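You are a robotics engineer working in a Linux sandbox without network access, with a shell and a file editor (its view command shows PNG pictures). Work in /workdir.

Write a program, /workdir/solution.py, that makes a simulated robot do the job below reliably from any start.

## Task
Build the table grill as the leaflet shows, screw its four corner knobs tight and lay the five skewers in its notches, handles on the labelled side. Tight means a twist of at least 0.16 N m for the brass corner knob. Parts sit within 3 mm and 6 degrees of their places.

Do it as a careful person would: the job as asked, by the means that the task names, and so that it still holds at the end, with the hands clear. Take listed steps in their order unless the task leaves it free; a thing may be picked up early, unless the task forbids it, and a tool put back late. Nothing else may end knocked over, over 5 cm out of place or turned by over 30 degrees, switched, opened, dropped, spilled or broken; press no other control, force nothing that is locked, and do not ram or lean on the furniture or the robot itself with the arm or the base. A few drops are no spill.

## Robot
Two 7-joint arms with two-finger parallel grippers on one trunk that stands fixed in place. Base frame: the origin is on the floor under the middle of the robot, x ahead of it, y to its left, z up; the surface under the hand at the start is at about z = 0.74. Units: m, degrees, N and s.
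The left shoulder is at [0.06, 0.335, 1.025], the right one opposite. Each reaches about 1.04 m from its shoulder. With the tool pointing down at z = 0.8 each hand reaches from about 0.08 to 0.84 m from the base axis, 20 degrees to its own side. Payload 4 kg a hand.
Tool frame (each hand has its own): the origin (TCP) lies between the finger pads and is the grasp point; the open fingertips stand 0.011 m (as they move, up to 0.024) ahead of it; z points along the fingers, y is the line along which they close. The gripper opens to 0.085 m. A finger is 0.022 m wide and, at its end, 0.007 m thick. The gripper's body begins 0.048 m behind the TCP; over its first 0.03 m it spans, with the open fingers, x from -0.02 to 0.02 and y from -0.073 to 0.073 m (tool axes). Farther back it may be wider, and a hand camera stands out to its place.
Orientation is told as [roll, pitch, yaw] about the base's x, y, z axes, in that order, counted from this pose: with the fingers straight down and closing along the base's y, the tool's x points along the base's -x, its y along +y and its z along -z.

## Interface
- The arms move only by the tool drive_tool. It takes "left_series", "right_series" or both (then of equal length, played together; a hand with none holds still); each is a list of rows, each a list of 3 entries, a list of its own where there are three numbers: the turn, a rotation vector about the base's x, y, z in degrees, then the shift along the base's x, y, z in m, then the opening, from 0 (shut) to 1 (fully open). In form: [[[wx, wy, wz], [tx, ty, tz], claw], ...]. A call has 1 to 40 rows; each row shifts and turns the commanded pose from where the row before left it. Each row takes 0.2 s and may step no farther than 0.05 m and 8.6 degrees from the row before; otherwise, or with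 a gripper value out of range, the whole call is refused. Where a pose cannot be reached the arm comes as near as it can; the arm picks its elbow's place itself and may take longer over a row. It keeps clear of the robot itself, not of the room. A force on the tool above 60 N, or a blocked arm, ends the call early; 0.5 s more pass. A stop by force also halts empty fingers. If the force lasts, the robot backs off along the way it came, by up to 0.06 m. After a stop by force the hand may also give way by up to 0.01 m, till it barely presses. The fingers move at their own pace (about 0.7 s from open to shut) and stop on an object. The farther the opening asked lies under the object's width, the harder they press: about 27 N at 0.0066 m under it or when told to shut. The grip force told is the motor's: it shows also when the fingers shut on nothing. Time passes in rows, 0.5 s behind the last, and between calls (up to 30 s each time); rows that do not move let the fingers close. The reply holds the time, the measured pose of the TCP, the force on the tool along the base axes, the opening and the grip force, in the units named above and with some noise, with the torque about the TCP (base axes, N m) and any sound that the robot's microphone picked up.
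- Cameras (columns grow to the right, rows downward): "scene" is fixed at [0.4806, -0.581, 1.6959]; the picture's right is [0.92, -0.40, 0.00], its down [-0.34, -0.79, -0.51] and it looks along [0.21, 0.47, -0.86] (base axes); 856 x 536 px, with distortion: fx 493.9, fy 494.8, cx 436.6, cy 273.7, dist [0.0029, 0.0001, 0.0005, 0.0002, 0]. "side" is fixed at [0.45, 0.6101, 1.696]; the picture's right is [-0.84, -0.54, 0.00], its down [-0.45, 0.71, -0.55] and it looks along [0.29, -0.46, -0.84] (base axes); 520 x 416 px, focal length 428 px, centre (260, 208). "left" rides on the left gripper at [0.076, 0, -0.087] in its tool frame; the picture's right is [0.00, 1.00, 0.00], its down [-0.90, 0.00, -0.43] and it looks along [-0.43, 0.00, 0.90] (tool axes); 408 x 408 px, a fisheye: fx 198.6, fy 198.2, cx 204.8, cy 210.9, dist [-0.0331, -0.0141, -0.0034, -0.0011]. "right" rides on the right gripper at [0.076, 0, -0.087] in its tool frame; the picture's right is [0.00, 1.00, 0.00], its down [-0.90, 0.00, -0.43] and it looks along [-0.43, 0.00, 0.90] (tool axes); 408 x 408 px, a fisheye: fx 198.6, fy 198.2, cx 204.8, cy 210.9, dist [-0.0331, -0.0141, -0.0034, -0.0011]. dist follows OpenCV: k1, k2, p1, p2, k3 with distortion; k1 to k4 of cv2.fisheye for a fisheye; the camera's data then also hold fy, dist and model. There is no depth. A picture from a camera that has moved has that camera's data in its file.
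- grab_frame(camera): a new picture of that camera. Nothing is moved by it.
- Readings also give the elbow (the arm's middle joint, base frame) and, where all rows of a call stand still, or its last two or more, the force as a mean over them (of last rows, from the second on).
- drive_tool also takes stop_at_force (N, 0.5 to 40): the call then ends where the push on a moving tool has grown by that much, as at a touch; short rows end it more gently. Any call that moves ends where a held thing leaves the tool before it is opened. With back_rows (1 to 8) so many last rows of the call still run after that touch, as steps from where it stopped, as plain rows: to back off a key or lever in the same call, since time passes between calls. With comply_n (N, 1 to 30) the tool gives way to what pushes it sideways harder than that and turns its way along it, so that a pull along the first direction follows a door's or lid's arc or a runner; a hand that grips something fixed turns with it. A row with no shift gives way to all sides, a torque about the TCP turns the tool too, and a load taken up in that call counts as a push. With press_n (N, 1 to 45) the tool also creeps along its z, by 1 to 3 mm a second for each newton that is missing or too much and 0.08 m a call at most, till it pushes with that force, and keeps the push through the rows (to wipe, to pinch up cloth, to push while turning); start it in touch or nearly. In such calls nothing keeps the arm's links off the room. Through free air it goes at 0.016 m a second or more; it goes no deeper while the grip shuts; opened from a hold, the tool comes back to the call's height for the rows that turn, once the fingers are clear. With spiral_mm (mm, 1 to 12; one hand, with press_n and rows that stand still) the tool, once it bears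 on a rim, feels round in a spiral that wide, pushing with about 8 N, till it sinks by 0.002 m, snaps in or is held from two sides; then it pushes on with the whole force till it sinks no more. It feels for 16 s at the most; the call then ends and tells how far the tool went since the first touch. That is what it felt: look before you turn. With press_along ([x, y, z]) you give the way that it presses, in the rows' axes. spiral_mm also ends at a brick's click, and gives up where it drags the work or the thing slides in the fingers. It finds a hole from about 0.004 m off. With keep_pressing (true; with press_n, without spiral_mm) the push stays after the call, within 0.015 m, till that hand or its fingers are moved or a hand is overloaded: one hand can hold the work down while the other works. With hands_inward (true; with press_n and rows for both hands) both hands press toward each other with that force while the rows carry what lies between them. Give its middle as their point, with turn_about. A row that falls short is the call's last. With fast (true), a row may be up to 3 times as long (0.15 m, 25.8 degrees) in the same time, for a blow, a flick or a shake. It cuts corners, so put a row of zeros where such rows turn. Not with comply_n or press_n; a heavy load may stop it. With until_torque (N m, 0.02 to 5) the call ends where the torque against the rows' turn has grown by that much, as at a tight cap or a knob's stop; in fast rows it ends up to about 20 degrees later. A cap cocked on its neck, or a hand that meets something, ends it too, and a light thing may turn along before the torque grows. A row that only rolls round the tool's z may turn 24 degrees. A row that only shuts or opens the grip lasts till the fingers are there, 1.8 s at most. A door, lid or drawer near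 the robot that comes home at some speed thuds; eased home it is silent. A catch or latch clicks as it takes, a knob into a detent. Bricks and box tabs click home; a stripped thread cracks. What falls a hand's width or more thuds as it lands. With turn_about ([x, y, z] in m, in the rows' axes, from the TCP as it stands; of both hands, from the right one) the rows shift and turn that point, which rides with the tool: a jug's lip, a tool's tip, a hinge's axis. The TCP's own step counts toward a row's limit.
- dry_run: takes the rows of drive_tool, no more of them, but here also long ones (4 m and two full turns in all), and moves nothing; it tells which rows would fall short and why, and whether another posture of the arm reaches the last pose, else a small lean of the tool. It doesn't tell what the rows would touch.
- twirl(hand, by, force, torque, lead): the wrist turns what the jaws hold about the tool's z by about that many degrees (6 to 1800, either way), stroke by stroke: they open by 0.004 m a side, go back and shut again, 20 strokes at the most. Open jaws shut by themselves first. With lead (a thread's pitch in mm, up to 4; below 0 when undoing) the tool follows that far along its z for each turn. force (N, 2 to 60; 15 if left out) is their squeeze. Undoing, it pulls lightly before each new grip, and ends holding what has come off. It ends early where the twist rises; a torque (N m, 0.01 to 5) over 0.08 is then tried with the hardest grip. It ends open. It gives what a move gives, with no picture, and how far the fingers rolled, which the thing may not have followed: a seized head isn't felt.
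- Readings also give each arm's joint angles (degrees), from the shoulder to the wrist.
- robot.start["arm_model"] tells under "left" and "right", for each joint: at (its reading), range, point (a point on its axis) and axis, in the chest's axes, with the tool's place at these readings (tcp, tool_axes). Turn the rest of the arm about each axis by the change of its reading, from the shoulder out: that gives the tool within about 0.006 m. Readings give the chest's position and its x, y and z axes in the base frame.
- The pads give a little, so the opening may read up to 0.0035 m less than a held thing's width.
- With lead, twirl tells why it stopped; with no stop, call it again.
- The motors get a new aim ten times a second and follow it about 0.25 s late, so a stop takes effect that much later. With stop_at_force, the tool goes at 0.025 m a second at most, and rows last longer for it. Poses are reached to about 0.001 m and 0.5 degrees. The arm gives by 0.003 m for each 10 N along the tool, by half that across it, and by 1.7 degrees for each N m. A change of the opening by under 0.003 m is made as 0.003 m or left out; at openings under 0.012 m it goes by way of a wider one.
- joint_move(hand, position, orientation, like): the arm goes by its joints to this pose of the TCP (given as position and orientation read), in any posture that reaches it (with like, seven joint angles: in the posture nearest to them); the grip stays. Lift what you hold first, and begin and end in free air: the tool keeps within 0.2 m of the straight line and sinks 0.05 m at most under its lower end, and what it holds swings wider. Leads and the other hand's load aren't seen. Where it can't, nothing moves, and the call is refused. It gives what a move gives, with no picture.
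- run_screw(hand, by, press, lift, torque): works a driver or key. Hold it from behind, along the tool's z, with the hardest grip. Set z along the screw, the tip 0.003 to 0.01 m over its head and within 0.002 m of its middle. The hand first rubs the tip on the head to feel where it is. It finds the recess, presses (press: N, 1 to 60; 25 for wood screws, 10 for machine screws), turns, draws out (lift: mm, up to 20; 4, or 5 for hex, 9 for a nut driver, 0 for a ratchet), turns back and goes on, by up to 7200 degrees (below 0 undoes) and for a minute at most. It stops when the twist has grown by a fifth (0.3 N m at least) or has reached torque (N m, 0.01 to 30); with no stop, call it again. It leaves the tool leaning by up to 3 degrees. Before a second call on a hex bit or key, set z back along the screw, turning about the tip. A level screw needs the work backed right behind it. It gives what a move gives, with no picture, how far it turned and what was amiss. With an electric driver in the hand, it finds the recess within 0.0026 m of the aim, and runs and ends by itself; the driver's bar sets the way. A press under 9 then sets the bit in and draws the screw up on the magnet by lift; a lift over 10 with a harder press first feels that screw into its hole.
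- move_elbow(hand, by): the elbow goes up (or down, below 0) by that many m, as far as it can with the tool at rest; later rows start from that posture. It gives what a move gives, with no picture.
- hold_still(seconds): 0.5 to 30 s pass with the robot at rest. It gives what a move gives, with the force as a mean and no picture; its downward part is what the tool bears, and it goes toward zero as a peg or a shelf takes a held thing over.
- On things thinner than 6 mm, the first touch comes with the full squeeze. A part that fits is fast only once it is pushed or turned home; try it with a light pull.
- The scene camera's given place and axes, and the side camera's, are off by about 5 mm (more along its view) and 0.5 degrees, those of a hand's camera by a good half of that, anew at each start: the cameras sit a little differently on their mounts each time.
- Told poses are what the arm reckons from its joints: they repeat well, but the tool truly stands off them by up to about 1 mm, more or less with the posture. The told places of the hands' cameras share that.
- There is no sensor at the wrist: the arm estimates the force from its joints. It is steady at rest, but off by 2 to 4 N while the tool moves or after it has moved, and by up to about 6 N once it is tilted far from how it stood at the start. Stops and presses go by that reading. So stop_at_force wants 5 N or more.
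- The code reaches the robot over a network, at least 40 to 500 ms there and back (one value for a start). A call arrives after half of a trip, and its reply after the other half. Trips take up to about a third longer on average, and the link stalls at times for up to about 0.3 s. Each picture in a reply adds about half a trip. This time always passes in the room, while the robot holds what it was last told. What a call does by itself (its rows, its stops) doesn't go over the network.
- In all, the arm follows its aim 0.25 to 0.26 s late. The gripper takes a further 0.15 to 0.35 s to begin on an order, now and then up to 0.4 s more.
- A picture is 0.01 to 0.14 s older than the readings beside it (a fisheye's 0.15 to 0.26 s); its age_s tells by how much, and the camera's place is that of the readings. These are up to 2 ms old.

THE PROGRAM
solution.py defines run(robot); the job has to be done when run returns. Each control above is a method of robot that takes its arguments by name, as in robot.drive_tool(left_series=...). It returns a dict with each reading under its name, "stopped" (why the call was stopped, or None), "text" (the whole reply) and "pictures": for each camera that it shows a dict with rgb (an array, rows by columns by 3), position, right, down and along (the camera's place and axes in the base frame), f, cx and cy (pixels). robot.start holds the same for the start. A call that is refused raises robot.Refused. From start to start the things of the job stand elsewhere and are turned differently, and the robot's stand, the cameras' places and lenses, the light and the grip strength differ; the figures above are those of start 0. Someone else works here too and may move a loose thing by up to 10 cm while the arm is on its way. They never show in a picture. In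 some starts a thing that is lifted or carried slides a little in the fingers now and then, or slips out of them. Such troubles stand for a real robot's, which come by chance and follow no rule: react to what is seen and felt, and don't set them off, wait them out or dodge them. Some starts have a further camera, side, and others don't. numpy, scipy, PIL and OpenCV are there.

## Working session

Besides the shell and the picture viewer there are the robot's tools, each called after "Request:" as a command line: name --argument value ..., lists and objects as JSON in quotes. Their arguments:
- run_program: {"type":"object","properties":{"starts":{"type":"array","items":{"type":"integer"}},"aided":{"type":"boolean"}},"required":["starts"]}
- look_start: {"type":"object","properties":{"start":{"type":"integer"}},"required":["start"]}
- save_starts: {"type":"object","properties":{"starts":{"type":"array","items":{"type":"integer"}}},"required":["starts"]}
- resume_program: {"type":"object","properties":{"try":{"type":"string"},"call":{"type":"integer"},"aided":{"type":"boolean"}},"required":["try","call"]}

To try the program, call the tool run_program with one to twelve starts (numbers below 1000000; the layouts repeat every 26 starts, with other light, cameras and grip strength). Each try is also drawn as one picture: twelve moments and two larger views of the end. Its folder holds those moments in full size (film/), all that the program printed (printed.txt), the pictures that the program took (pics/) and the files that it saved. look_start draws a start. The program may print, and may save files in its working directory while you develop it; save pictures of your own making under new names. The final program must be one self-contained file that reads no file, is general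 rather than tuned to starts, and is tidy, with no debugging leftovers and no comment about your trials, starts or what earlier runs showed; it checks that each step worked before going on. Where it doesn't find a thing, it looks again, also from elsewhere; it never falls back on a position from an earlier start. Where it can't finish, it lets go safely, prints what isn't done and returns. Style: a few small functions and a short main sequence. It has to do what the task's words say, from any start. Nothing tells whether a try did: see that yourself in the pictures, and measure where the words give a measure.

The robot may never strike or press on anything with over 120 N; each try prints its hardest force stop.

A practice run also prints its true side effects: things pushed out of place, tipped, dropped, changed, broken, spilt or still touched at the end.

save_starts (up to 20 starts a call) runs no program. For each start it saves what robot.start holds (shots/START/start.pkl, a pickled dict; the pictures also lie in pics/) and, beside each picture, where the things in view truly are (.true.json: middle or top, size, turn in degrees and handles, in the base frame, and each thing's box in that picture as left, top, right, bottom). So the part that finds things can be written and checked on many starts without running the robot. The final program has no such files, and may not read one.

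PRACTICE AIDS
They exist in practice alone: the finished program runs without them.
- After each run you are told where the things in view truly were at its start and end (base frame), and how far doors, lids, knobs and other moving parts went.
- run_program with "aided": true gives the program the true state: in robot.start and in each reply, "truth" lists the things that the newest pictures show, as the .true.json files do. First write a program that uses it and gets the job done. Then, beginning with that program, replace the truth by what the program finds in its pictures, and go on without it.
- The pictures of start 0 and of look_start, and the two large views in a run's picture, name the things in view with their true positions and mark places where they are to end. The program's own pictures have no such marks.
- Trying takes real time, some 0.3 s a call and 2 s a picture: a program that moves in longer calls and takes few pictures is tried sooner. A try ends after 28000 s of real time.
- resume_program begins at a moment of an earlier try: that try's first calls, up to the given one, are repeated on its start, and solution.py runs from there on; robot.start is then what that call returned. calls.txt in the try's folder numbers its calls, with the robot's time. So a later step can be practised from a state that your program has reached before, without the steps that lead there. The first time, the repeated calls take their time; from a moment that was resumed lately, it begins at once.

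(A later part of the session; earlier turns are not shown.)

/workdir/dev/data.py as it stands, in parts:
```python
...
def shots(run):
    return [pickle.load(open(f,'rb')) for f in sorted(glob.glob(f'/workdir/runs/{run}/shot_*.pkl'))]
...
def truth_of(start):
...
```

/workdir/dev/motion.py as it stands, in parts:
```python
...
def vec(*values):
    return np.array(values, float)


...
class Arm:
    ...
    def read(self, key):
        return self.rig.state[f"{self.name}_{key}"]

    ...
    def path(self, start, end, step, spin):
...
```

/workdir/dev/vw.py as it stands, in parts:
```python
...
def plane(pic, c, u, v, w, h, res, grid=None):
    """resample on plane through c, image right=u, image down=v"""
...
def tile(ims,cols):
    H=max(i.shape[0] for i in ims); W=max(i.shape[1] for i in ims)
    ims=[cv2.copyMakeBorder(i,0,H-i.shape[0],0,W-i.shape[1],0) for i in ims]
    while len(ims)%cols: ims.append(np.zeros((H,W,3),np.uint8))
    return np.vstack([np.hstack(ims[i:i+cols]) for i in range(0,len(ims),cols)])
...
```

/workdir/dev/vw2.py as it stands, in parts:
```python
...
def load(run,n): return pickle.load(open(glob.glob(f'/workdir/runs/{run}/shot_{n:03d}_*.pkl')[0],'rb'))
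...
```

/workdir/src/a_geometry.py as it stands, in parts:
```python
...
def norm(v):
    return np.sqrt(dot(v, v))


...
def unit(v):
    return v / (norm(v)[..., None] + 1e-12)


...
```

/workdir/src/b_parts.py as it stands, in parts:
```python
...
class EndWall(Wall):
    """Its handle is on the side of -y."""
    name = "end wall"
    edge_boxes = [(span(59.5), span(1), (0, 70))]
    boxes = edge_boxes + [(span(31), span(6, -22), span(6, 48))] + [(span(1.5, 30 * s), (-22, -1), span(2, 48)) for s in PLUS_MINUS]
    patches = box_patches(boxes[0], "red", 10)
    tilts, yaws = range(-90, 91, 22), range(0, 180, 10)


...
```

```bash
cd /workdir; cat dev/motion.py dev/hand.py dev/x.py dev/e11.py; cat dev/vw.py dev/vw2.py; cat tmp/t.py tmp/v1.py
```

```text
import numpy as np
import cv2
from scipy.spatial.transform import Rotation

X, Y, Z = np.eye(3)
TOOL_DOWN = np.diag([-1.0, 1.0, -1.0])
OPEN = 0.085


def vec(*values):
    return np.array(values, float)


def unit(v):
    return v / np.linalg.norm(v, axis=-1, keepdims=True)


def turn(axis, degrees):
    return Rotation.from_rotvec(np.asarray(axis, float) * np.radians(degrees)).as_matrix()


def rotvec(R):
    return Rotation.from_matrix(R).as_rotvec(degrees=True)


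class Pose:
    """A rigid frame: rotation R and origin p."""

    def __init__(self, p=(0, 0, 0), R=np.eye(3)):
        self.p, self.R = np.array(p, float), np.array(R, float)

    def __matmul__(self, other):
        if isinstance(other, Pose):
            return Pose(self.p + self.R @ other.p, self.R @ other.R)
        return np.asarray(other, float) @ self.R.T + self.p

    def __add__(self, shift):
        return Pose(self.p + shift, self.R)

    def __sub__(self, shift):
        return Pose(self.p - shift, self.R)

    def inv(self):
        return Pose(-self.R.T @ self.p, self.R.T)

    def turned(self, axis, degrees, about=None):
        about = self.p if about is None else about
        Q = turn(axis, degrees)
        return Pose(about + Q @ (self.p - about), Q @ self.R)

    def at_height(self, z):
        return Pose((self.p[0], self.p[1], z), self.R)


def tool(p, yaw=0.0, lean=0.0, toward=0.0):
    """Tool pose with the fingers leaning by `lean` degrees to the compass direction `toward`."""
    return Pose(p, turn(turn(Z, toward) @ -Y, lean) @ turn(Z, yaw) @ TOOL_DOWN)


def swing_twist(R):
    """Split a tool rotation into a lean from straight down (rotation vector) and a yaw."""
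    axis = np.cross(-Z, R[:, 2])
    lean = np.degrees(np.arctan2(np.linalg.norm(axis), -R[2, 2]))
    swing = axis / (np.linalg.norm(axis) + 1e-12) * lean
    flat = turn(-swing, 1) @ R @ TOOL_DOWN
    return swing, np.degrees(np.arctan2(flat[1, 0], flat[0, 0]))


class Arm:
    def __init__(self, rig, name):
        self.rig, self.name = rig, name
        self.side = 1 if name == "left" else -1
        self.shoulder = vec(0.06, 0.335 * self.side, 1.025)
        self.claw = min(1.0, self.gap / OPEN) if self.read("grip_force") < 10 else 0.0
        self.aim = self.pose

    def read(self, key):
        return self.rig.state[f"{self.name}_{key}"]

    @property
    def pose(self):
        R = Rotation.from_euler("xyz", self.read("orientation"), degrees=True).as_matrix()
        return Pose(self.read("position"), R @ TOOL_DOWN)

    @property
    def gap(self):
        return self.read("finger_gap")

    def roll(self, pose):
        """How far the wrist is rolled from the middle of its range at this pose, in degrees."""
        wrist = pose.p - 0.3094 * pose.R[:, 2] - self.shoulder
        return (swing_twist(pose.R)[1] - np.degrees(np.arctan2(wrist[1], wrist[0]))) % 360 - 180

    def path(self, start, end, step, spin):
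        (s0, y0), (s1, y1) = swing_twist(start.R), swing_twist(end.R)
        rolled = self.roll(end) - self.roll(start)
        dy = (y1 - y0 + 180) % 360 - 180
        if abs(dy) > 30:
            dy += 360 * round((rolled - dy) / 360)
        angle = np.hypot(np.linalg.norm(s1 - s0), dy) * 1.1
        n = int(max(1, np.ceil(np.linalg.norm(end.p - start.p) / step), np.ceil(angle / spin)))
        return [Pose(start.p + t * (end.p - start.p), turn(s0 + t * (s1 - s0), 1) @ turn(Z, y0 + t * dy) @ TOOL_DOWN)
                for t in np.arange(1, n + 1) / n]

    def rows(self, targets, step=0.048, spin=8.4, rest=0):
        chain = [self.aim]
        for target in targets:
            chain += self.path(chain[-1], target, step, spin)
        chain += chain[-1:] * rest
        self.aim = chain[-1]
        return [[rotvec(b.R @ a.R.T).tolist(), (b.p - a.p).tolist(), self.claw] for a, b in zip(chain, chain[1:])]

    def move(self, *targets, step=0.048, spin=8.4, rest=0, **options):
        return self.rig.drive({self: self.rows(targets, step, spin, rest)}, **options)

    def trim(self, target):
        """Come to rest at the target, and take out what the arm is off by."""
        self.move(target, step=0.02, rest=2)
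        self.aim = self.pose
        return self.move(target, rest=1)

    def grip(self, width):
        self.claw = float(np.clip(width / OPEN, 0, 1))
        return self.move(self.aim)

    def error(self, target):
        return (target.p - self.pose.p) * 1000, rotvec(target.R @ self.pose.R.T)


class Rig:
    def __init__(self, robot):
        self.robot, self.state = robot, dict(robot.start)
        self.left, self.right = Arm(self, "left"), Arm(self, "right")
        self.count = 0

    def call(self, name, **arguments):
        reply = getattr(self.robot, name)(**arguments)
        self.state.update(reply)
        return reply

    def drive(self, rows, **options):
        for i in range(0, max(map(len, rows.values())), 40):
            reply = self.call("drive_tool", **{f"{arm.name}_series": r[i:i + 40] for arm, r in rows.items()}, **options)
            if reply["stopped"] or "out of reach" in reply["text"]:
                print("STOP", reply["stopped"], [l for l in reply["text"].split("\n") if "reach" in l])
                for arm in rows:
                    arm.aim = arm.pose
                return False
        return True

    def shot(self, camera, tag=""):
        import pickle
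        pic = self.call("grab_frame", camera=camera)["pictures"][camera]
        self.count += 1
        pickle.dump((tag, camera, pic, {k: v for k, v in self.state.items() if k not in ("pictures", "arm_model")}), open("shot_%03d_%s.pkl" % (self.count, tag), "wb"))
        return pic

    def truth(self, name):
        return [(t["centre"], t["yaw"], t["tilt"]) for t in self.state.get("truth", []) if name in t["name"]]

np.set_printoptions(precision=4, suppress=True, linewidth=200)

def tip_reach(gap):
    """How far the fingertips stand ahead of the TCP at this opening."""
    return np.sqrt(0.0575 ** 2 - (gap / 2 - 0.0055) ** 2) - 0.033


def hand_balls(gap):
    """Balls (x, y, z, radius) in the tool frame that fill the hand and its wrist."""
    g, tip = gap / 2, tip_reach(gap)
    knee = np.arctan2(tip + 0.033, g - 0.0055) - 0.992
    knee = vec(0.0306 + 0.0317 * np.cos(knee), -0.0835 + 0.0317 * np.sin(knee))
    heel, joint = vec(g + 0.0257, tip - 0.051), vec(g + 0.0077, tip - 0.0445)
    half = [(x, g + 0.004, tip - z, 0.004) for x in (-0.0075, 0, 0.0075) for z in (0.0035, 0.010, 0.017)]
    half += [(x, g + 0.007, tip - 0.028, 0.007) for x in (-0.005, 0.005)]
    half += [(x, *(heel + t * (knee - heel)), 0.009) for x in (-0.006, 0.006) for t in (0, 0.33, 0.67, 1)]
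    half += [(x, *(joint + t * (vec(0.0132, -0.0775) - joint)), 0.008) for x in (-0.012, 0, 0.012) for t in (0, 0.25, 0.5, 0.75)]
    half += [(0, 0.035, -0.088, 0.018)]
    trunk = [(0, 0, -0.103, 0.038), (0, 0, -0.125, 0.04)] + [(0, 0, -z, 0.048) for z in np.arange(0.16, 0.33, 0.03)]
    camera = [(0.05, 0, -0.115, 0.016), (0.08, 0, -0.097, 0.022), (-0.045, 0, -0.11, 0.02)]
    camera += [(0.06, y, -0.16, 0.028) for y in (-0.025, 0, 0.025)]
    return np.array(half + [(x, -y, z, r) for x, y, z, r in half] + trunk + camera)

np.set_printoptions(precision=4, suppress=True, linewidth=200)
def rep(a,t=None,tag=''):
    e=a.error(t) if t is not None else (a.pose.p*1000,np.array(a.read('orientation')))
    print(tag,a.name[0],e[0].round(1),e[1].round(1),'F',a.read('force'),'T',a.read('ft_torque'),'gap',a.gap,a.read('grip_force'),'j7',a.read('joint angles')[6],'t',a.rig.state['time'],[l for l in a.rig.state['text'].split('\n') if 'sound' in l.lower() or 'hear' in l.lower()])
def go(a,t,z=0.95):
    z=max(z,t.p[2]); return a.move(a.aim.at_height(max(z,a.aim.p[2])), t.at_height(z))
def fine(a,t):
    a.move(t,step=0.015)
    if np.abs(a.error(t)[0]).max()>0.6: a.move(t)
def wall_of(t):
    c,yaw,tilt=t; R=turn(Z,yaw)@turn(X,tilt) if not 30<tilt<42 else turn(Z,yaw+180)@turn(X,180-tilt)
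    return Pose(np.array(c)-R@vec(0,-0.014,0.035),R)
def near(g,name,p):
    return min(g.truth(name),key=lambda t:np.linalg.norm(np.array(t[0])[:2]-np.array(p)[:2]))
def still(a,n=1): return a.rig.drive({a:[[[0,0,0],[0,0,0],a.claw]]*n})

def pinch_pose(a,W,along=0,h=0.014,lean=0,beta=0):
    """returns tool pose, opening"""
    up=W.R[2,2]>0; e=W@vec(along,0,0.07*up); u=-W.R[:,2]*(1 if up else -1)
    c=np.cross(W.R[:,0],Z); c=unit(c*np.sign(c@u+1e-9)); ap=-Z*np.cos(np.radians(lean))+c*np.sin(np.radians(lean))
    m=np.arccos(np.clip(u@ap,-1,1)); c=unit(c-(c@ap)*ap); gap=h*np.tan(m)
    tip=e+(h-0.011*abs(np.sin(np.radians(beta))))*ap+gap/2*c
    z=ap*np.cos(np.radians(beta))+W.R[:,0]*np.sin(np.radians(beta))
    opts=[Pose(tip-0.024*z,np.array([np.cross(s*c,z),s*c,z]).T) for s in (1,-1)]
    return min(opts,key=lambda t:abs(a.roll(t))),gap+0.014
def both(g,moves,**o):
    step=o.pop('step',0.02); rows={a:a.rows(t,step=step) for a,t in moves.items()}; n=max(map(len,rows.values()))+1
    for a,r in rows.items(): r+=[[[0,0,0],[0,0,0],a.claw]]*(n-len(r))
    return g.drive(rows,**o)
import time
MOUNT=Pose((0.0763,0,-0.0866),np.array([[0,1,0],[-0.9028,0,-0.43],[-0.43,0,0.9028]]).T)
def cam_at(p,facing,lean=25,toward=None):
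    t=tool((0,0,0),facing+180,lean,facing if toward is None else toward); return t+(vec(*p)-(t@MOUNT).p)
def aim_at(target,d,facing,lean,toward):
    t=tool((0,0,0),facing+180,lean,toward); return t+(target-(t@MOUNT)@(d*unit(vec(0,-0.14,1))))
def run(robot):
    g=Rig(robot); L,R=g.left,g.right; t0=time.time()
    P=Pose(g.truth('pan')[0][0]).at_height(0.74)
    L.claw=R.claw=0
    L.move(tool((0.42,0.42,1.05),180)); R.move(tool((0.42,-0.42,1.05),180)); g.shot('scene','all')
    for a in (L,R):
        s=a.side
        for x,y,f in ((0.56,0.52,30),(0.80,0.46,10),(0.78,0.2,-15),(0.54,0.16,-30)):
            a.move(cam_at((x,s*y,1.06),s*f),rest=2); g.shot(a.name,'survey')
        n=0
        for f,lean,to in ((-120,35,-40),(-70,40,-20),(-20,50,-20),(30,35,-10),(80,40,-20)):
            t=aim_at(P@vec(0,0,0.05),0.25,s*f,lean,s*to)
            w=t.p-0.3094*t.R[:,2]-a.shoulder; d=np.linalg.norm(w)
            if d>0.72: t=t-w*[1,1,0]*(d-0.72)/d*1.1
            t=t.at_height(max(t.p[2],0.915))
            a.move(t,rest=2); g.shot(a.name,'cal')
        a.move(tool((0.42,0.42*s,1.05),180))
    print('real',time.time()-t0)
import pickle, glob, sys, numpy as np, cv2
def load(run, n):
    return pickle.load(open(glob.glob(f'/workdir/runs/{run:03d}*/shot_{n:03d}_*.pkl')[0],'rb'))
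def project(pic, P):
    P=np.asarray(P,float); M=np.array([pic['right'],pic['down'],pic['along']],float)
    q=(P-pic['position'])@M.T
    r=np.hypot(q[...,0],q[...,1])+1e-12
    d=pic.get('dist',[0,0,0,0,0]); fy=pic.get('fy',pic['f'])
    if pic.get('model')=='fisheye':
        t=np.arctan2(r,q[...,2]); t2=t*t
        s=t*(1+t2*(d[0]+t2*(d[1]+t2*(d[2]+t2*d[3]))))/r
        x,y=q[...,0]*s,q[...,1]*s
    else:
        x,y=q[...,0]/q[...,2],q[...,1]/q[...,2]; r2=x*x+y*y
        k=1+r2*(d[0]+r2*(d[1]+r2*d[4]))
        x,y=x*k+2*d[2]*x*y+d[3]*(r2+2*x*x), y*k+d[2]*(r2+2*y*y)+2*d[3]*x*y
    return np.stack([pic['cx']+pic['f']*x,pic['cy']+fy*y],-1)
def plane(pic, c, u, v, w, h, res, grid=None):
    """resample on plane through c, image right=u, image down=v"""
    a=(np.arange(int(w/res))-(int(w/res)-1)/2)*res; b=(np.arange(int(h/res))-(int(h/res)-1)/2)*res
    P=np.array(c)+a[None,:,None]*np.array(u,float)+b[:,None,None]*np.array(v,float)
    m=project(pic,P).astype(np.float32)
    im=cv2.remap(np.ascontiguousarray(pic['rgb'][:,:,::-1]),m[...,0],m[...,1],cv2.INTER_CUBIC)
    if grid:
        for k in range(-50,51):
            x=int(round(k*grid/res+(im.shape[1]-1)/2)); y=int(round(k*grid/res+(im.shape[0]-1)/2))
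            col=(0,255,0) if k==0 else (255,255,0)
            for l in range(-50,51):
                yy=int(round(l*grid/res+(im.shape[0]-1)/2))
                cv2.circle(im,(x,yy),1,(0,255,0) if (k==0 or l==0) else (255,255,0),-1)
    return im
def top(pic,c,w,h,res,grid=None):
    return plane(pic,c,(0,-1,0),(-1,0,0),w,h,res,grid)
def tile(ims,cols):
    H=max(i.shape[0] for i in ims); W=max(i.shape[1] for i in ims)
    ims=[cv2.copyMakeBorder(i,0,H-i.shape[0],0,W-i.shape[1],0) for i in ims]
    while len(ims)%cols: ims.append(np.zeros((H,W,3),np.uint8))
    return np.vstack([np.hstack(ims[i:i+cols]) for i in range(0,len(ims),cols)])
def raw(run,ns,scale=2,cols=2,out='/workdir/tmp/v.png'):
    ims=[]
    for n in ns:
        tag,cam,pic,st=load(run,n)
        im=cv2.resize(np.ascontiguousarray(pic['rgb'][:,:,::-1]),None,fx=scale,fy=scale,interpolation=cv2.INTER_CUBIC)
        cv2.putText(im,f'{n} {tag}',(5,20),0,0.7,(0,255,255),2); ims.append(im)
    cv2.imwrite(out,tile(ims,cols))
if __name__=='__main__':
    raw(int(sys.argv[1]),[int(a) for a in sys.argv[2].split(',')],float(sys.argv[3]) if len(sys.argv)>3 else 2,int(sys.argv[4]) if len(sys.argv)>4 else 2, sys.argv[5] if len(sys.argv)>5 else '/workdir/tmp/v.png')
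def ray(pic,uv):
    uv=np.asarray(uv,float); M=np.array([pic['right'],pic['down'],pic['along']],float)
    x=(uv[...,0]-pic['cx'])/pic['f']; y=(uv[...,1]-pic['cy'])/pic.get('fy',pic['f'])
    if pic.get('model')=='fisheye':
        d=pic['dist']; r=np.hypot(x,y)+1e-12; t=r.copy()
        for _ in range(12):
            t2=t*t; t=r/(1+t2*(d[0]+t2*(d[1]+t2*(d[2]+t2*d[3]))))
        q=np.stack([x/r*np.sin(t),y/r*np.sin(t),np.cos(t)],-1)
    else:
        q=np.stack([x,y,np.ones_like(x)],-1); q/=np.linalg.norm(q,axis=-1,keepdims=True)
    return q@M
def tri(obs):
    A=np.zeros((3,3)); b=np.zeros(3)
    for pic,uv in obs:
        d=ray(pic,uv); Q=np.eye(3)-np.outer(d,d); A+=Q; b+=Q@pic['position']
    return np.linalg.solve(A,b)
import pickle,glob,sys,numpy as np,cv2
sys.path.insert(0,'/workdir/dev'); import vw
def load(run,n): return pickle.load(open(glob.glob(f'/workdir/runs/{run}/shot_{n:03d}_*.pkl')[0],'rb'))
def zoom(pic,P,size,px=360):
    P=np.array(P,float); d=P-pic['position']; d/=np.linalg.norm(d); u=np.cross(d,[0,0,1.]); u/=np.linalg.norm(u); v=np.cross(d,u)
    return vw.plane(pic,P,u,v,size,size,size/px)
import json,glob
for s in range(26):
    seen={}
    for c in ('scene','side','left','right'):
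        try: d=json.load(open(f'shots/{s}/pics/000_{c}.true.json'))
        except: continue
        for t in d['things']:
            seen[(t['name'],tuple(t['centre']))]=t
    print('---',s, len(seen))
    by={}
    for (n,c),t in sorted(seen.items()):
        by.setdefault(n,[]).append('(%d %d %d|%d %d)'%(c[0]*1000,c[1]*1000,c[2]*1000,t['yaw'],t['tilt']))
    for n in by: print('  ',n.split()[-2][:4],n.split()[-1],' '.join(by[n]))
exec(open('dev/offline.py').read())
arms,V=views_of('017_start'+sys.argv[1]); ims=[]
pal=np.array([(200,200,200),(255,255,0),(255,0,0),(0,0,255),(0,140,0),(0,0,0),(0,220,255)],np.uint8)
for i in map(int,sys.argv[2].split(',')):
    v=V[i]; im=np.ascontiguousarray(v.rgb[:,:,::-1]); c=pal[v.layers[:7].argmax(0)]; c[v.open==0]=im[v.open==0]*2; e=np.hypot(v.layers[-1]*1.0,v.layers[-2]*1.0)
    ims+=[im,c,np.dstack([2*e]*3).clip(0,255).astype(np.uint8)]
cv2.imwrite('tmp/v.png',np.hstack([np.vstack(ims[i:i+3]) for i in range(0,len(ims),3)]))
```

View /workdir/start0/pics/000_scene.png

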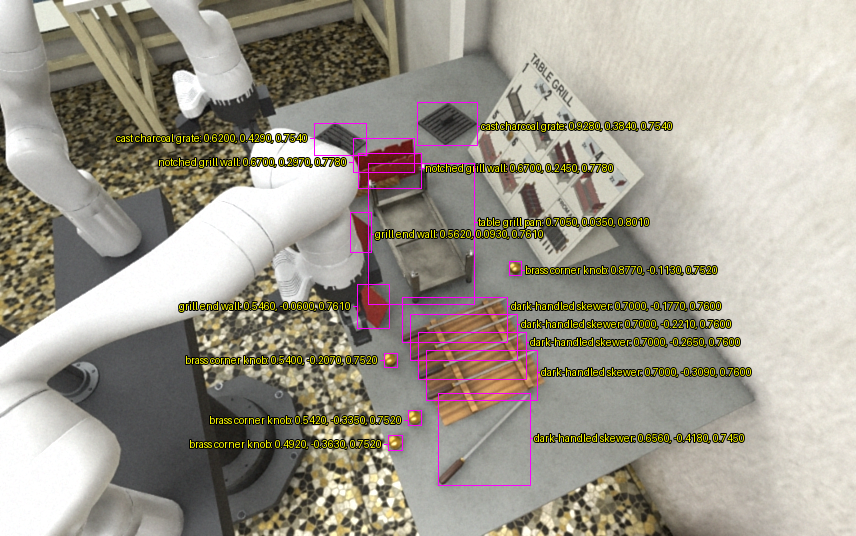

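```bash
cd /workdir; python3 tmp/t.py | awk '/^---/{printf "\n%s: ",$2; next}{printf "%s ",$0}' | sed 's/   */ /g; s/char grate/G/; s/corn knob/K/; s/dark skewer/S/; s/end wall/E/; s/gril wall/L/; s/gril pan/P/'
```

```text
0: K (492 -363 752|-129 0) (540 -207 752|-166 0) (542 -335 752|-87 0) (877 -113 752|-56 0) G (620 429 754|28 0) (928 384 754|109 0) S (656 -418 745|-70 2) (700 -309 760|-90 0) (700 -265 760|-90 0) (700 -221 760|-90 0) (700 -177 760|-90 0) E (546 -60 761|114 36) (562 93 761|-115 36) L (670 245 778|0 0) (670 297 778|0 0) P (705 35 801|-90 0) 
1: K (515 -343 752|164 0) (565 -490 752|97 0) (581 -166 752|-54 0) (586 -106 752|-139 0) G (591 380 754|-10 0) (751 370 754|-163 0) S (700 -359 760|-90 0) (700 -315 760|-90 0) (700 -271 760|-90 0) (700 -227 760|-90 0) (763 -480 745|128 2) E (525 -186 747|86 59) (541 65 778|-90 1) L (670 195 778|0 0) (670 247 778|0 0) P (705 -15 801|-90 0) 
2: K (542 -269 752|176 0) (561 -527 752|-172 0) (597 13 752|146 0) (713 -575 752|-4 0) G (600 364 754|173 0) (761 347 754|-106 0) S (491 -149 745|6 2) (700 -409 760|-90 0) (700 -365 760|-90 0) (719 -454 760|95 0) (749 -244 745|-6 90) E (541 -145 778|-90 1) (541 15 778|-90 1) L (670 145 778|0 0) (670 197 778|0 0) P (705 -65 801|-90 0) 
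3: K (515 80 752|131 0) (552 -392 752|104 0) (562 -28 752|58 0) (564 -275 752|-153 0) G (618 591 754|-160 0) (914 480 754|-8 0) S (700 -209 760|-90 0) (700 -165 760|-90 0) (700 -121 760|-90 0) (724 -331 745|-66 2) (758 -62 758|86 8) E (535 228 761|109 36) (566 80 761|-100 36) L (670 345 778|0 0) (670 397 778|0 0) P (705 135 801|-90 0) 
4: K (536 -257 752|6 0) (649 -406 752|110 0) (737 -129 752|79 0) (878 -290 752|-9 0) G (583 407 754|95 0) (921 434 754|-91 0) S (700 -353 760|-90 0) (700 -309 760|-90 0) (700 -265 760|-90 0) (700 -221 760|-90 0) (700 -177 760|-90 0) E (541 -45 778|-90 1) (552 82 761|142 36) L (670 245 778|0 0) (670 297 778|0 0) P (705 35 801|-90 0) 
5: K (511 -340 752|157 0) (519 -74 752|-13 0) (530 -129 752|53 0) (587 -65 752|-2 0) G (647 430 754|-66 0) (837 453 754|-1 0) S (647 -426 745|-86 2) (700 -265 760|-90 0) (700 -221 760|-90 0) (700 -177 760|-90 0) (726 -338 760|108 0) E (515 269 747|88 59) (544 51 761|77 36) L (670 297 778|0 0) (672 245 778|0 0) P (705 35 801|-90 0) 
6: K (517 -312 752|-109 0) (535 -245 752|51 0) (546 -373 752|139 0) (652 -509 752|-42 0) G (647 358 754|15 0) (923 339 754|160 0) S (676 -447 745|-91 2) (700 -403 760|-90 0) (700 -359 760|-90 0) (700 -315 760|-90 0) (828 -70 745|174 2) E (541 65 778|-90 1) (549 -117 751|-89 76) L (670 195 778|0 0) (670 247 778|0 0) P (705 -15 801|-90 0) 
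7: K (581 -289 752|-123 0) (605 -459 752|-110 0) (679 -459 752|-40 0) (836 -538 752|-64 0) G (607 421 754|-153 0) (830 354 754|45 0) S (750 -403 760|-90 0) (750 -359 760|-90 0) (750 -315 760|-90 0) (750 -271 760|-90 0) (750 -227 760|-90 0) E (610 -134 751|88 75) (610 108 761|82 36) L (720 195 778|0 0) (720 247 778|0 0) P (755 -15 801|-90 0) 
8: K (511 -309 752|21 0) (543 -150 752|-63 0) (547 -394 752|57 0) (685 -421 752|48 0) G (597 444 754|53 0) (908 381 754|26 0) S (700 -353 760|-90 0) (700 -221 760|-90 0) (700 -177 760|-90 0) (703 -141 745|92 2) (740 -295 760|83 0) E (541 115 778|-90 1) (555 -50 761|-94 36) L (670 245 778|0 0) (670 297 778|0 0) 
9: K (509 -202 752|27 0) (523 -345 752|-53 0) (538 -420 752|-179 0) (601 130 752|168 0) G (549 471 754|-169 0) (845 469 754|131 0) S (700 -221 760|-90 0) (700 -177 760|-90 0) (705 -433 745|-65 2) (754 -134 745|-90 2) (779 -301 761|-74 10) E (541 -45 778|-90 1) (541 115 778|-90 1) L (670 245 778|0 0) (670 297 778|0 0) P (705 35 801|-90 0) 
10: K (570 -246 752|-16 0) (587 -498 752|108 0) (588 -311 752|37 0) (787 -229 752|-108 0) G (659 425 754|69 0) (949 323 754|77 0) S (739 -501 747|69 1) (750 -409 760|-90 0) (750 -365 760|-90 0) (750 -321 760|-90 0) (750 -277 760|-90 0) E (579 24 761|120 36) (591 -145 778|-90 1) L (720 145 778|0 0) (720 197 778|0 0) P (755 -65 801|-90 0) 
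11: K (579 -454 752|129 0) (595 -136 752|-173 0) (718 -514 752|-179 0) (808 -463 752|154 0) G (608 396 754|178 0) (903 420 754|80 0) S (677 -201 745|92 2) (700 -403 760|-90 0) (700 -359 760|-90 0) (700 -315 760|-90 0) (700 -271 760|-90 0) E (541 -95 778|-90 1) (541 65 778|-90 1) L (670 195 778|0 0) (670 247 778|0 0) P (705 -15 801|-90 0) 
12: K (596 58 752|-33 0) (601 -22 752|-137 0) (613 -435 752|-96 0) (695 -425 752|168 0) G (581 393 754|-173 0) (844 418 754|138 0) S (700 -353 760|-90 0) (700 -309 760|-90 0) (700 -265 760|-90 0) (700 -221 760|-90 0) (700 -177 760|-90 0) E (505 -91 747|-91 59) (538 141 761|0 36) L (670 245 778|0 0) (670 297 778|0 0) P (705 35 801|-90 0) 
13: K (495 -101 752|-156 0) (506 -428 752|134 0) (542 -263 752|35 0) (554 55 752|31 0) G (571 443 754|84 0) (878 479 754|86 0) S (700 -353 760|-90 0) (700 -309 760|-90 0) (700 -265 760|-90 0) (748 -435 745|-106 2) (754 -164 759|-105 6) E (541 -45 778|-90 1) (553 200 747|4 59) L (670 245 778|0 0) (670 297 778|0 0) P (705 35 801|-90 0) 
14: K (516 35 752|0 0) (633 -339 752|-91 0) (643 -41 752|-175 0) (807 -344 752|136 0) G (674 611 754|-115 0) (925 508 754|98 0) S (700 -253 760|-90 0) (700 -209 760|-90 0) (700 -165 760|-90 0) (700 -121 760|-90 0) (700 -77 760|-90 0) E (556 62 761|-86 36) (561 200 761|-81 36) L (670 345 778|0 0) (670 397 778|0 0) P (705 135 801|-90 0) 
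15: K (530 -310 752|39 0) (531 -17 752|-170 0) (611 -311 752|114 0) (699 -343 752|148 0) G (608 607 754|-95 0) (859 561 754|-116 0) S (700 -253 760|-90 0) (700 -209 760|-90 0) (700 -165 760|-90 0) (700 -121 760|-90 0) (821 112 745|-11 2) E (531 251 761|-16 36) (559 109 751|94 74) L (670 345 778|0 0) (670 397 778|0 0) P (705 135 801|-90 0) 
16: K (521 -226 752|-23 0) (523 -55 752|-87 0) (593 -8 752|162 0) (715 -36 752|-108 0) G (579 544 754|160 0) (843 540 754|-179 0) S (700 -253 760|-90 0) (700 -121 760|-90 0) (717 -343 745|93 2) (765 -193 760|84 0) (833 112 745|7 2) E (514 296 747|93 59) (549 91 752|-101 73) L (670 397 778|0 0) (672 345 778|0 0) P (705 135 801|-90 0) 
17: K (514 112 752|46 0) (634 -347 752|-56 0) (706 -27 752|-4 0) (816 77 752|-65 0) G (590 502 754|45 0) (833 532 754|100 0) S (700 -253 760|-90 0) (700 -209 760|-90 0) (700 -165 760|-90 0) (700 -121 760|-90 0) (700 -77 760|-90 0) E (543 234 761|85 36) (555 19 761|-124 36) L (670 345 778|0 0) (670 397 778|0 0) P (705 135 801|-90 0) 
18: K (515 -346 752|-160 0) (545 -261 752|159 0) (578 -21 752|54 0) (596 -136 752|-127 0) G (617 429 754|48 0) (910 294 754|-38 0) S (633 -468 745|87 2) (700 -403 760|-90 0) (700 -359 760|-90 0) (700 -271 760|-90 0) (826 50 745|-170 2) E (506 113 747|-91 59) (557 -165 751|83 63) L (670 195 778|0 0) (670 247 778|0 0) P (705 -15 801|-90 0) 
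19: K (495 -84 752|18 0) (525 -26 752|-92 0) (606 -470 752|-13 0) (763 -478 752|-113 0) G (574 471 754|157 0) (868 391 754|-25 0) S (700 -403 760|-90 0) (700 -359 760|-90 0) (700 -315 760|-90 0) (700 -271 760|-90 0) (823 -91 745|11 2) E (538 99 761|-20 36) (687 -206 759|-2 39) L (670 195 778|0 0) (670 247 778|0 0) P (705 -15 801|-90 0) 
20: K (516 -165 752|125 0) (542 -486 752|-73 0) (598 8 752|24 0) (616 150 752|-174 0) G (616 380 754|-141 0) (814 398 754|-93 0) S (700 -403 760|-90 0) (700 -359 760|-90 0) (700 -315 760|-90 0) (774 -471 745|75 2) (829 -84 745|-165 2) E (498 19 747|-84 59) (571 -169 748|-90 60) L (670 195 778|0 0) (670 247 778|0 0) P (705 -15 801|-90 0) 
21: K (541 -142 752|-61 0) (544 -218 752|-108 0) (558 -442 752|-68 0) (601 -101 752|111 0) G (574 399 754|-71 0) (740 436 754|-86 0) S (700 -443 745|-55 2) (700 -309 760|-90 0) (700 -265 760|-90 0) (700 -221 760|-90 0) (700 -177 760|-90 0) E (549 -54 761|79 36) (553 86 761|-155 36) L (670 245 778|0 0) (670 297 778|0 0) P (705 35 801|-90 0) 
22: K (530 -317 752|5 0) (538 -169 752|-115 0) (599 16 752|21 0) (819 2 752|81 0) G (596 429 754|63 0) (870 442 754|92 0) S (700 -309 760|-90 0) (700 -177 760|-90 0) (724 -437 745|-64 2) (756 -146 745|88 2) (773 -243 760|95 0) E (509 55 747|-78 59) (551 -76 761|156 36) L (670 245 778|0 0) (670 297 778|0 0) P (705 35 801|-90 0) 
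23: K (523 -300 752|-95 0) (523 -252 752|-63 0) (530 -189 752|165 0) (676 -502 752|-20 0) G (557 499 754|-36 0) (753 436 754|176 0) S (655 -126 745|89 2) (692 -398 745|-94 2) (700 -265 760|-90 0) (700 -221 760|-90 0) (700 -177 760|-90 0) E (507 9 747|-98 59) (547 143 761|-13 36) L (670 245 778|0 0) (670 297 778|0 0) P (705 35 801|-90 0) 
24: K (548 -75 752|55 0) (580 -270 752|-95 0) (589 -374 752|135 0) (590 -427 752|-136 0) G (648 372 754|-74 0) (837 346 754|-175 0) S (701 -176 745|-88 2) (749 -501 745|-51 2) (750 -359 760|-90 0) (750 -315 760|-90 0) (750 -227 760|-90 0) E (537 42 747|-104 59) (654 -37 747|93 59) L (720 195 778|0 0) (720 247 778|0 0) P (755 -15 801|-90 0) 
25: K (542 -284 752|34 0) (618 -287 752|83 0) (717 -365 752|63 0) (793 -355 752|-21 0) G (560 522 754|-61 0) (823 537 754|113 0) S (700 -253 760|-90 0) (700 -209 760|-90 0) (700 -165 760|-90 0) (700 -121 760|-90 0) (726 -49 745|-89 2) E (541 55 778|-90 1) (561 201 751|90 76) L (670 345 778|0 0) (670 397 778|0 0) P (705 135 801|-90 0) 
```

```bash
cd /workdir; cat > tmp/tt.py <<'E'
import sys,pickle; sys.path.insert(0,'dev'); import vw,cv2,numpy as np
exec(open('dev/offline.py').read())
ims=[]
for s in (2,3,10,19):
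    S=shots(f'017_start{s}'); pic=S[0][2]; P=[p for n,p in truth_of(s) if n=='pan'][0].p
    im=vw.top(pic,P+vec(0.1,0,0),1.7,0.9,0.002,0.1); ims.append(im)
cv2.imwrite('tmp/v.png',vw.tile(ims,2))
E
python3 tmp/tt.py
```

```text
(no output)
```

View /workdir/tmp/v.png

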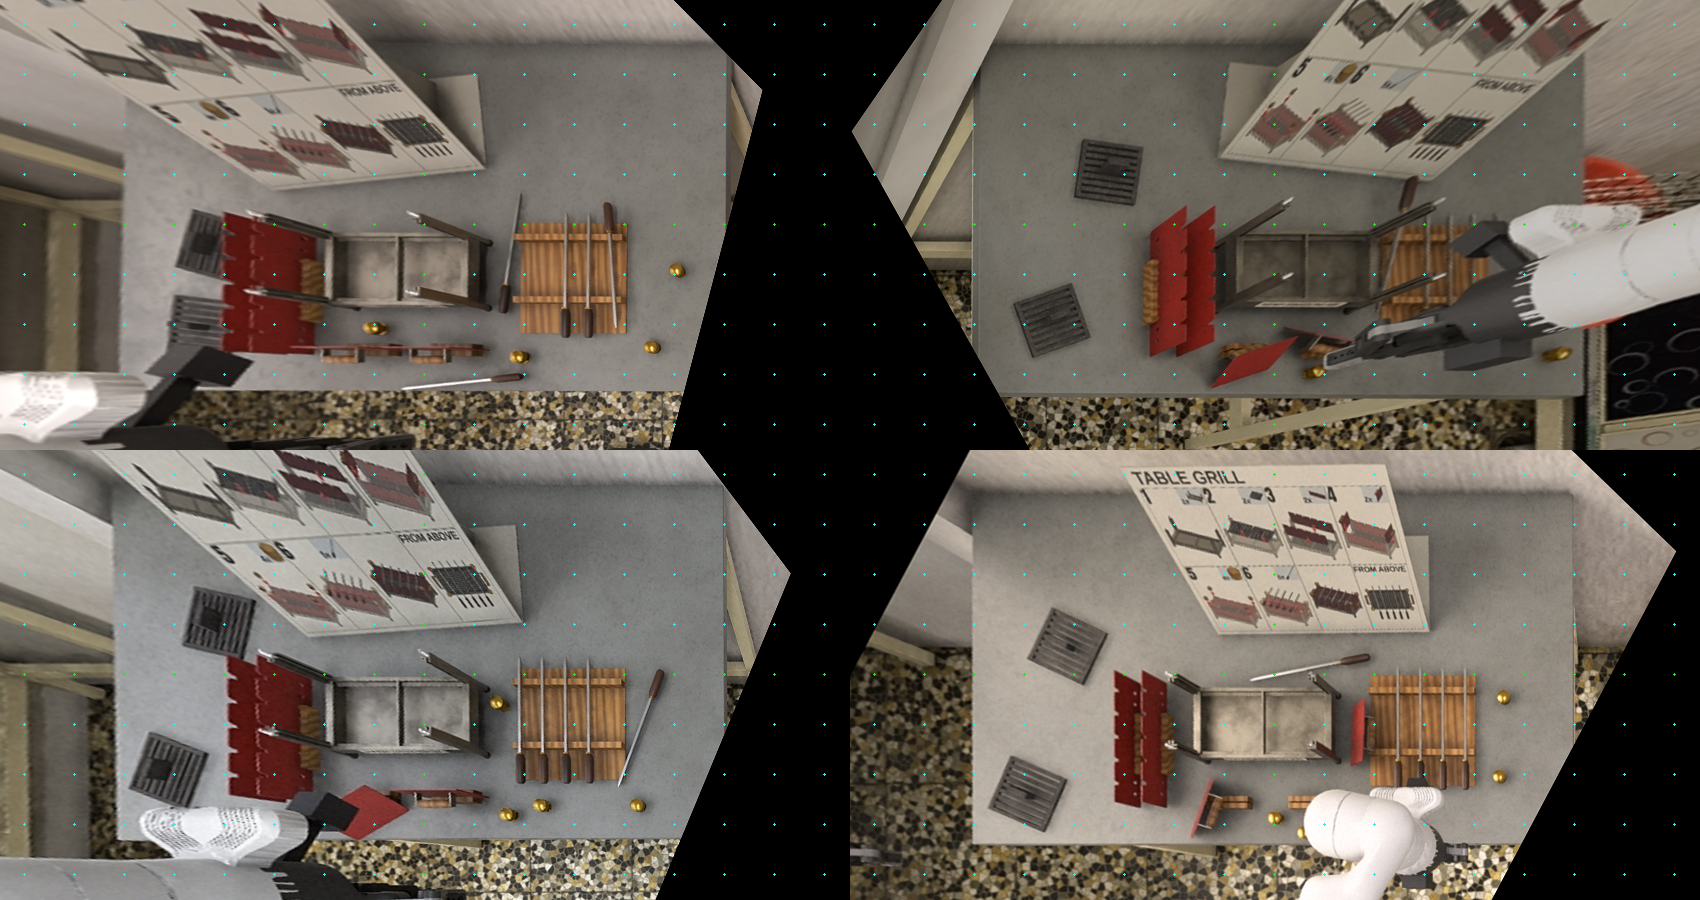

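```bash
cd /workdir; cat tmp/leaf.py; python3 - <<'E'
import json
d=json.load(open('shots/19/pics/000_scene.true.json')); print(d.keys()); print(set(t['name'] for t in d['things'])); print({k:v for k,v in d.items() if k!='things'})
E
cat > tmp/tt.py <<'E'
import sys,pickle; sys.path.insert(0,'dev'); import vw,cv2,numpy as np
exec(open('dev/offline.py').read())
S=shots('017_start19'); ims=[np.ascontiguousarray(S[i][2]['rgb'][:,:,::-1]) for i in (1,2,3,4,10,11,12,13)]
cv2.imwrite('tmp/v.png',vw.tile(ims,4))
E
python3 tmp/tt.py
```

```text
import pickle, numpy as np, cv2
st=pickle.load(open('shots/16/start.pkl','rb'))
im=st['pictures']['scene']['rgb'][:,:,::-1]
src=np.float32([[210,141],[387,80],[439,209],[277,297]])
H=cv2.getPerspectiveTransform(src,np.float32([[0,0],[1400,0],[1400,1000],[0,1000]]))
cv2.imwrite('tmp/leaf.png',cv2.warpPerspective(im,H,(1400,1000),flags=cv2.INTER_CUBIC))
dict_keys(['time_s', 'things'])
{'table grill pan', 'brass corner knob', 'grill end wall', 'dark-handled skewer', 'cast charcoal grate', 'notched grill wall'}
{'time_s': 0.0}
```

View /workdir/tmp/v.png

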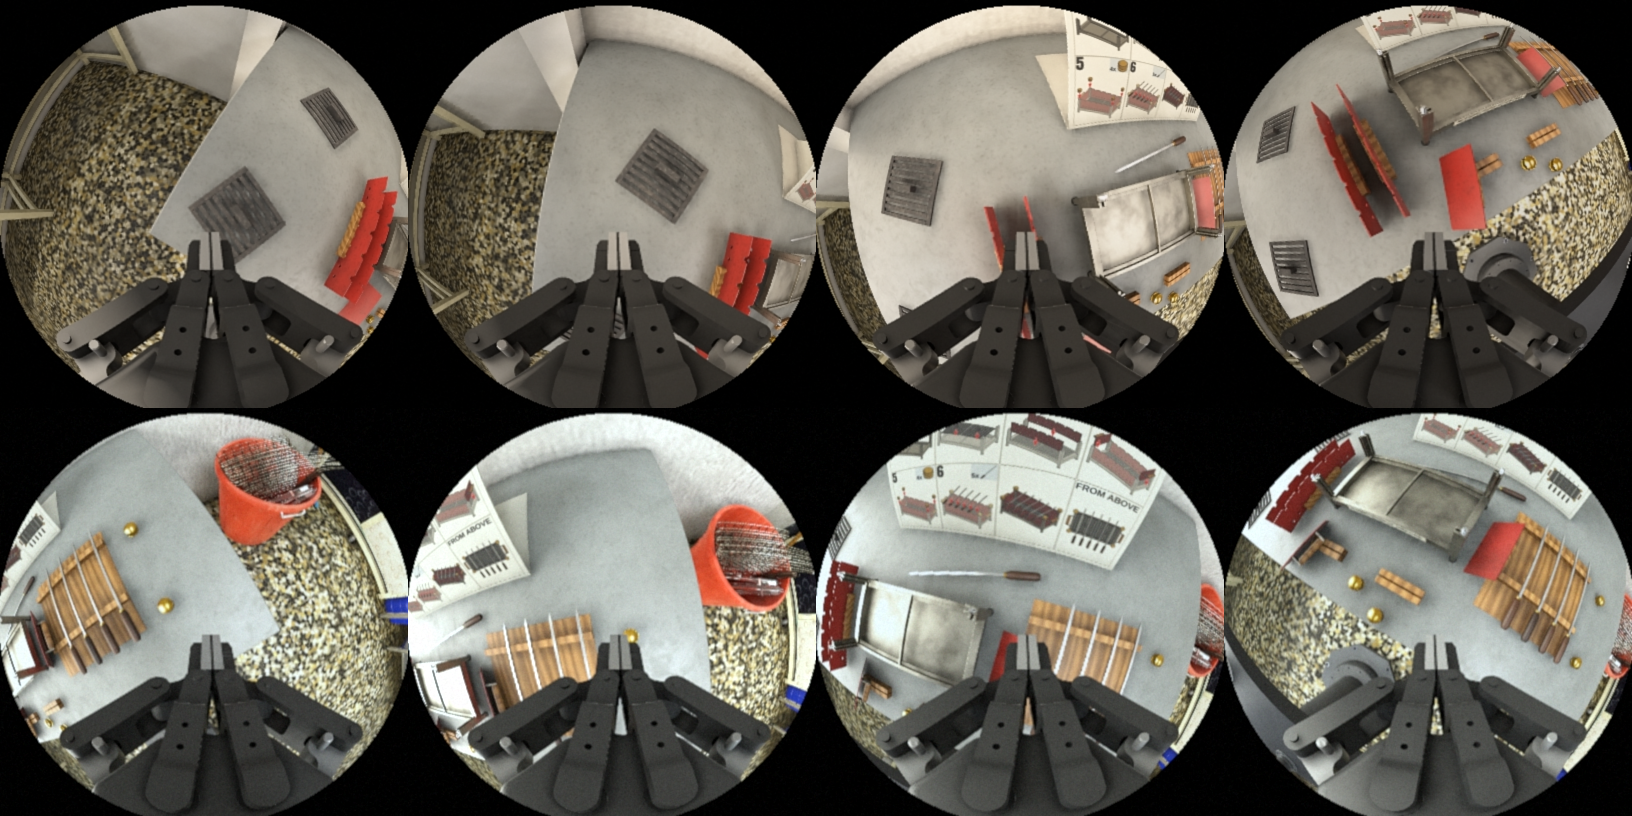

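```bash
cd /workdir; cat > tmp/tt.py <<'E'
import sys,pickle; sys.path.insert(0,'dev'); import vw,cv2,numpy as np
exec(open('dev/offline.py').read())
S=shots('017_start19'); 
def hit(pic,uv,z=0.74):
    d=vw.ray(pic,uv); p=np.array(pic['position']); return p+d*(z-p[2])/d[2]
a=hit(S[12][2],(85,121)); b=hit(S[12][2],(299,161)); a2=hit(S[3][2],(252,128)); print(a*1000,a2*1000,b*1000,norm(a-b))
a=(a+a2)/2; u=unit(b-a); n=np.cross(Z,u); ims=[]
for lean in (25,):
    up=Z*cos(lean)+n*sin(lean)
    for i in (0,12,3,13):
        ims.append(vw.plane(S[i][2],(a+b)/2+up*0.15,u,-up,0.5,0.4,0.0007,0.05))
cv2.imwrite('tmp/v.png',vw.tile(ims,2))
E
python3 tmp/tt.py
```

```text
[894.06  89.26 740.  ] [897.69  83.04 740.  ] [ 908.93 -340.81  740.  ] 0.4303193674069288
```

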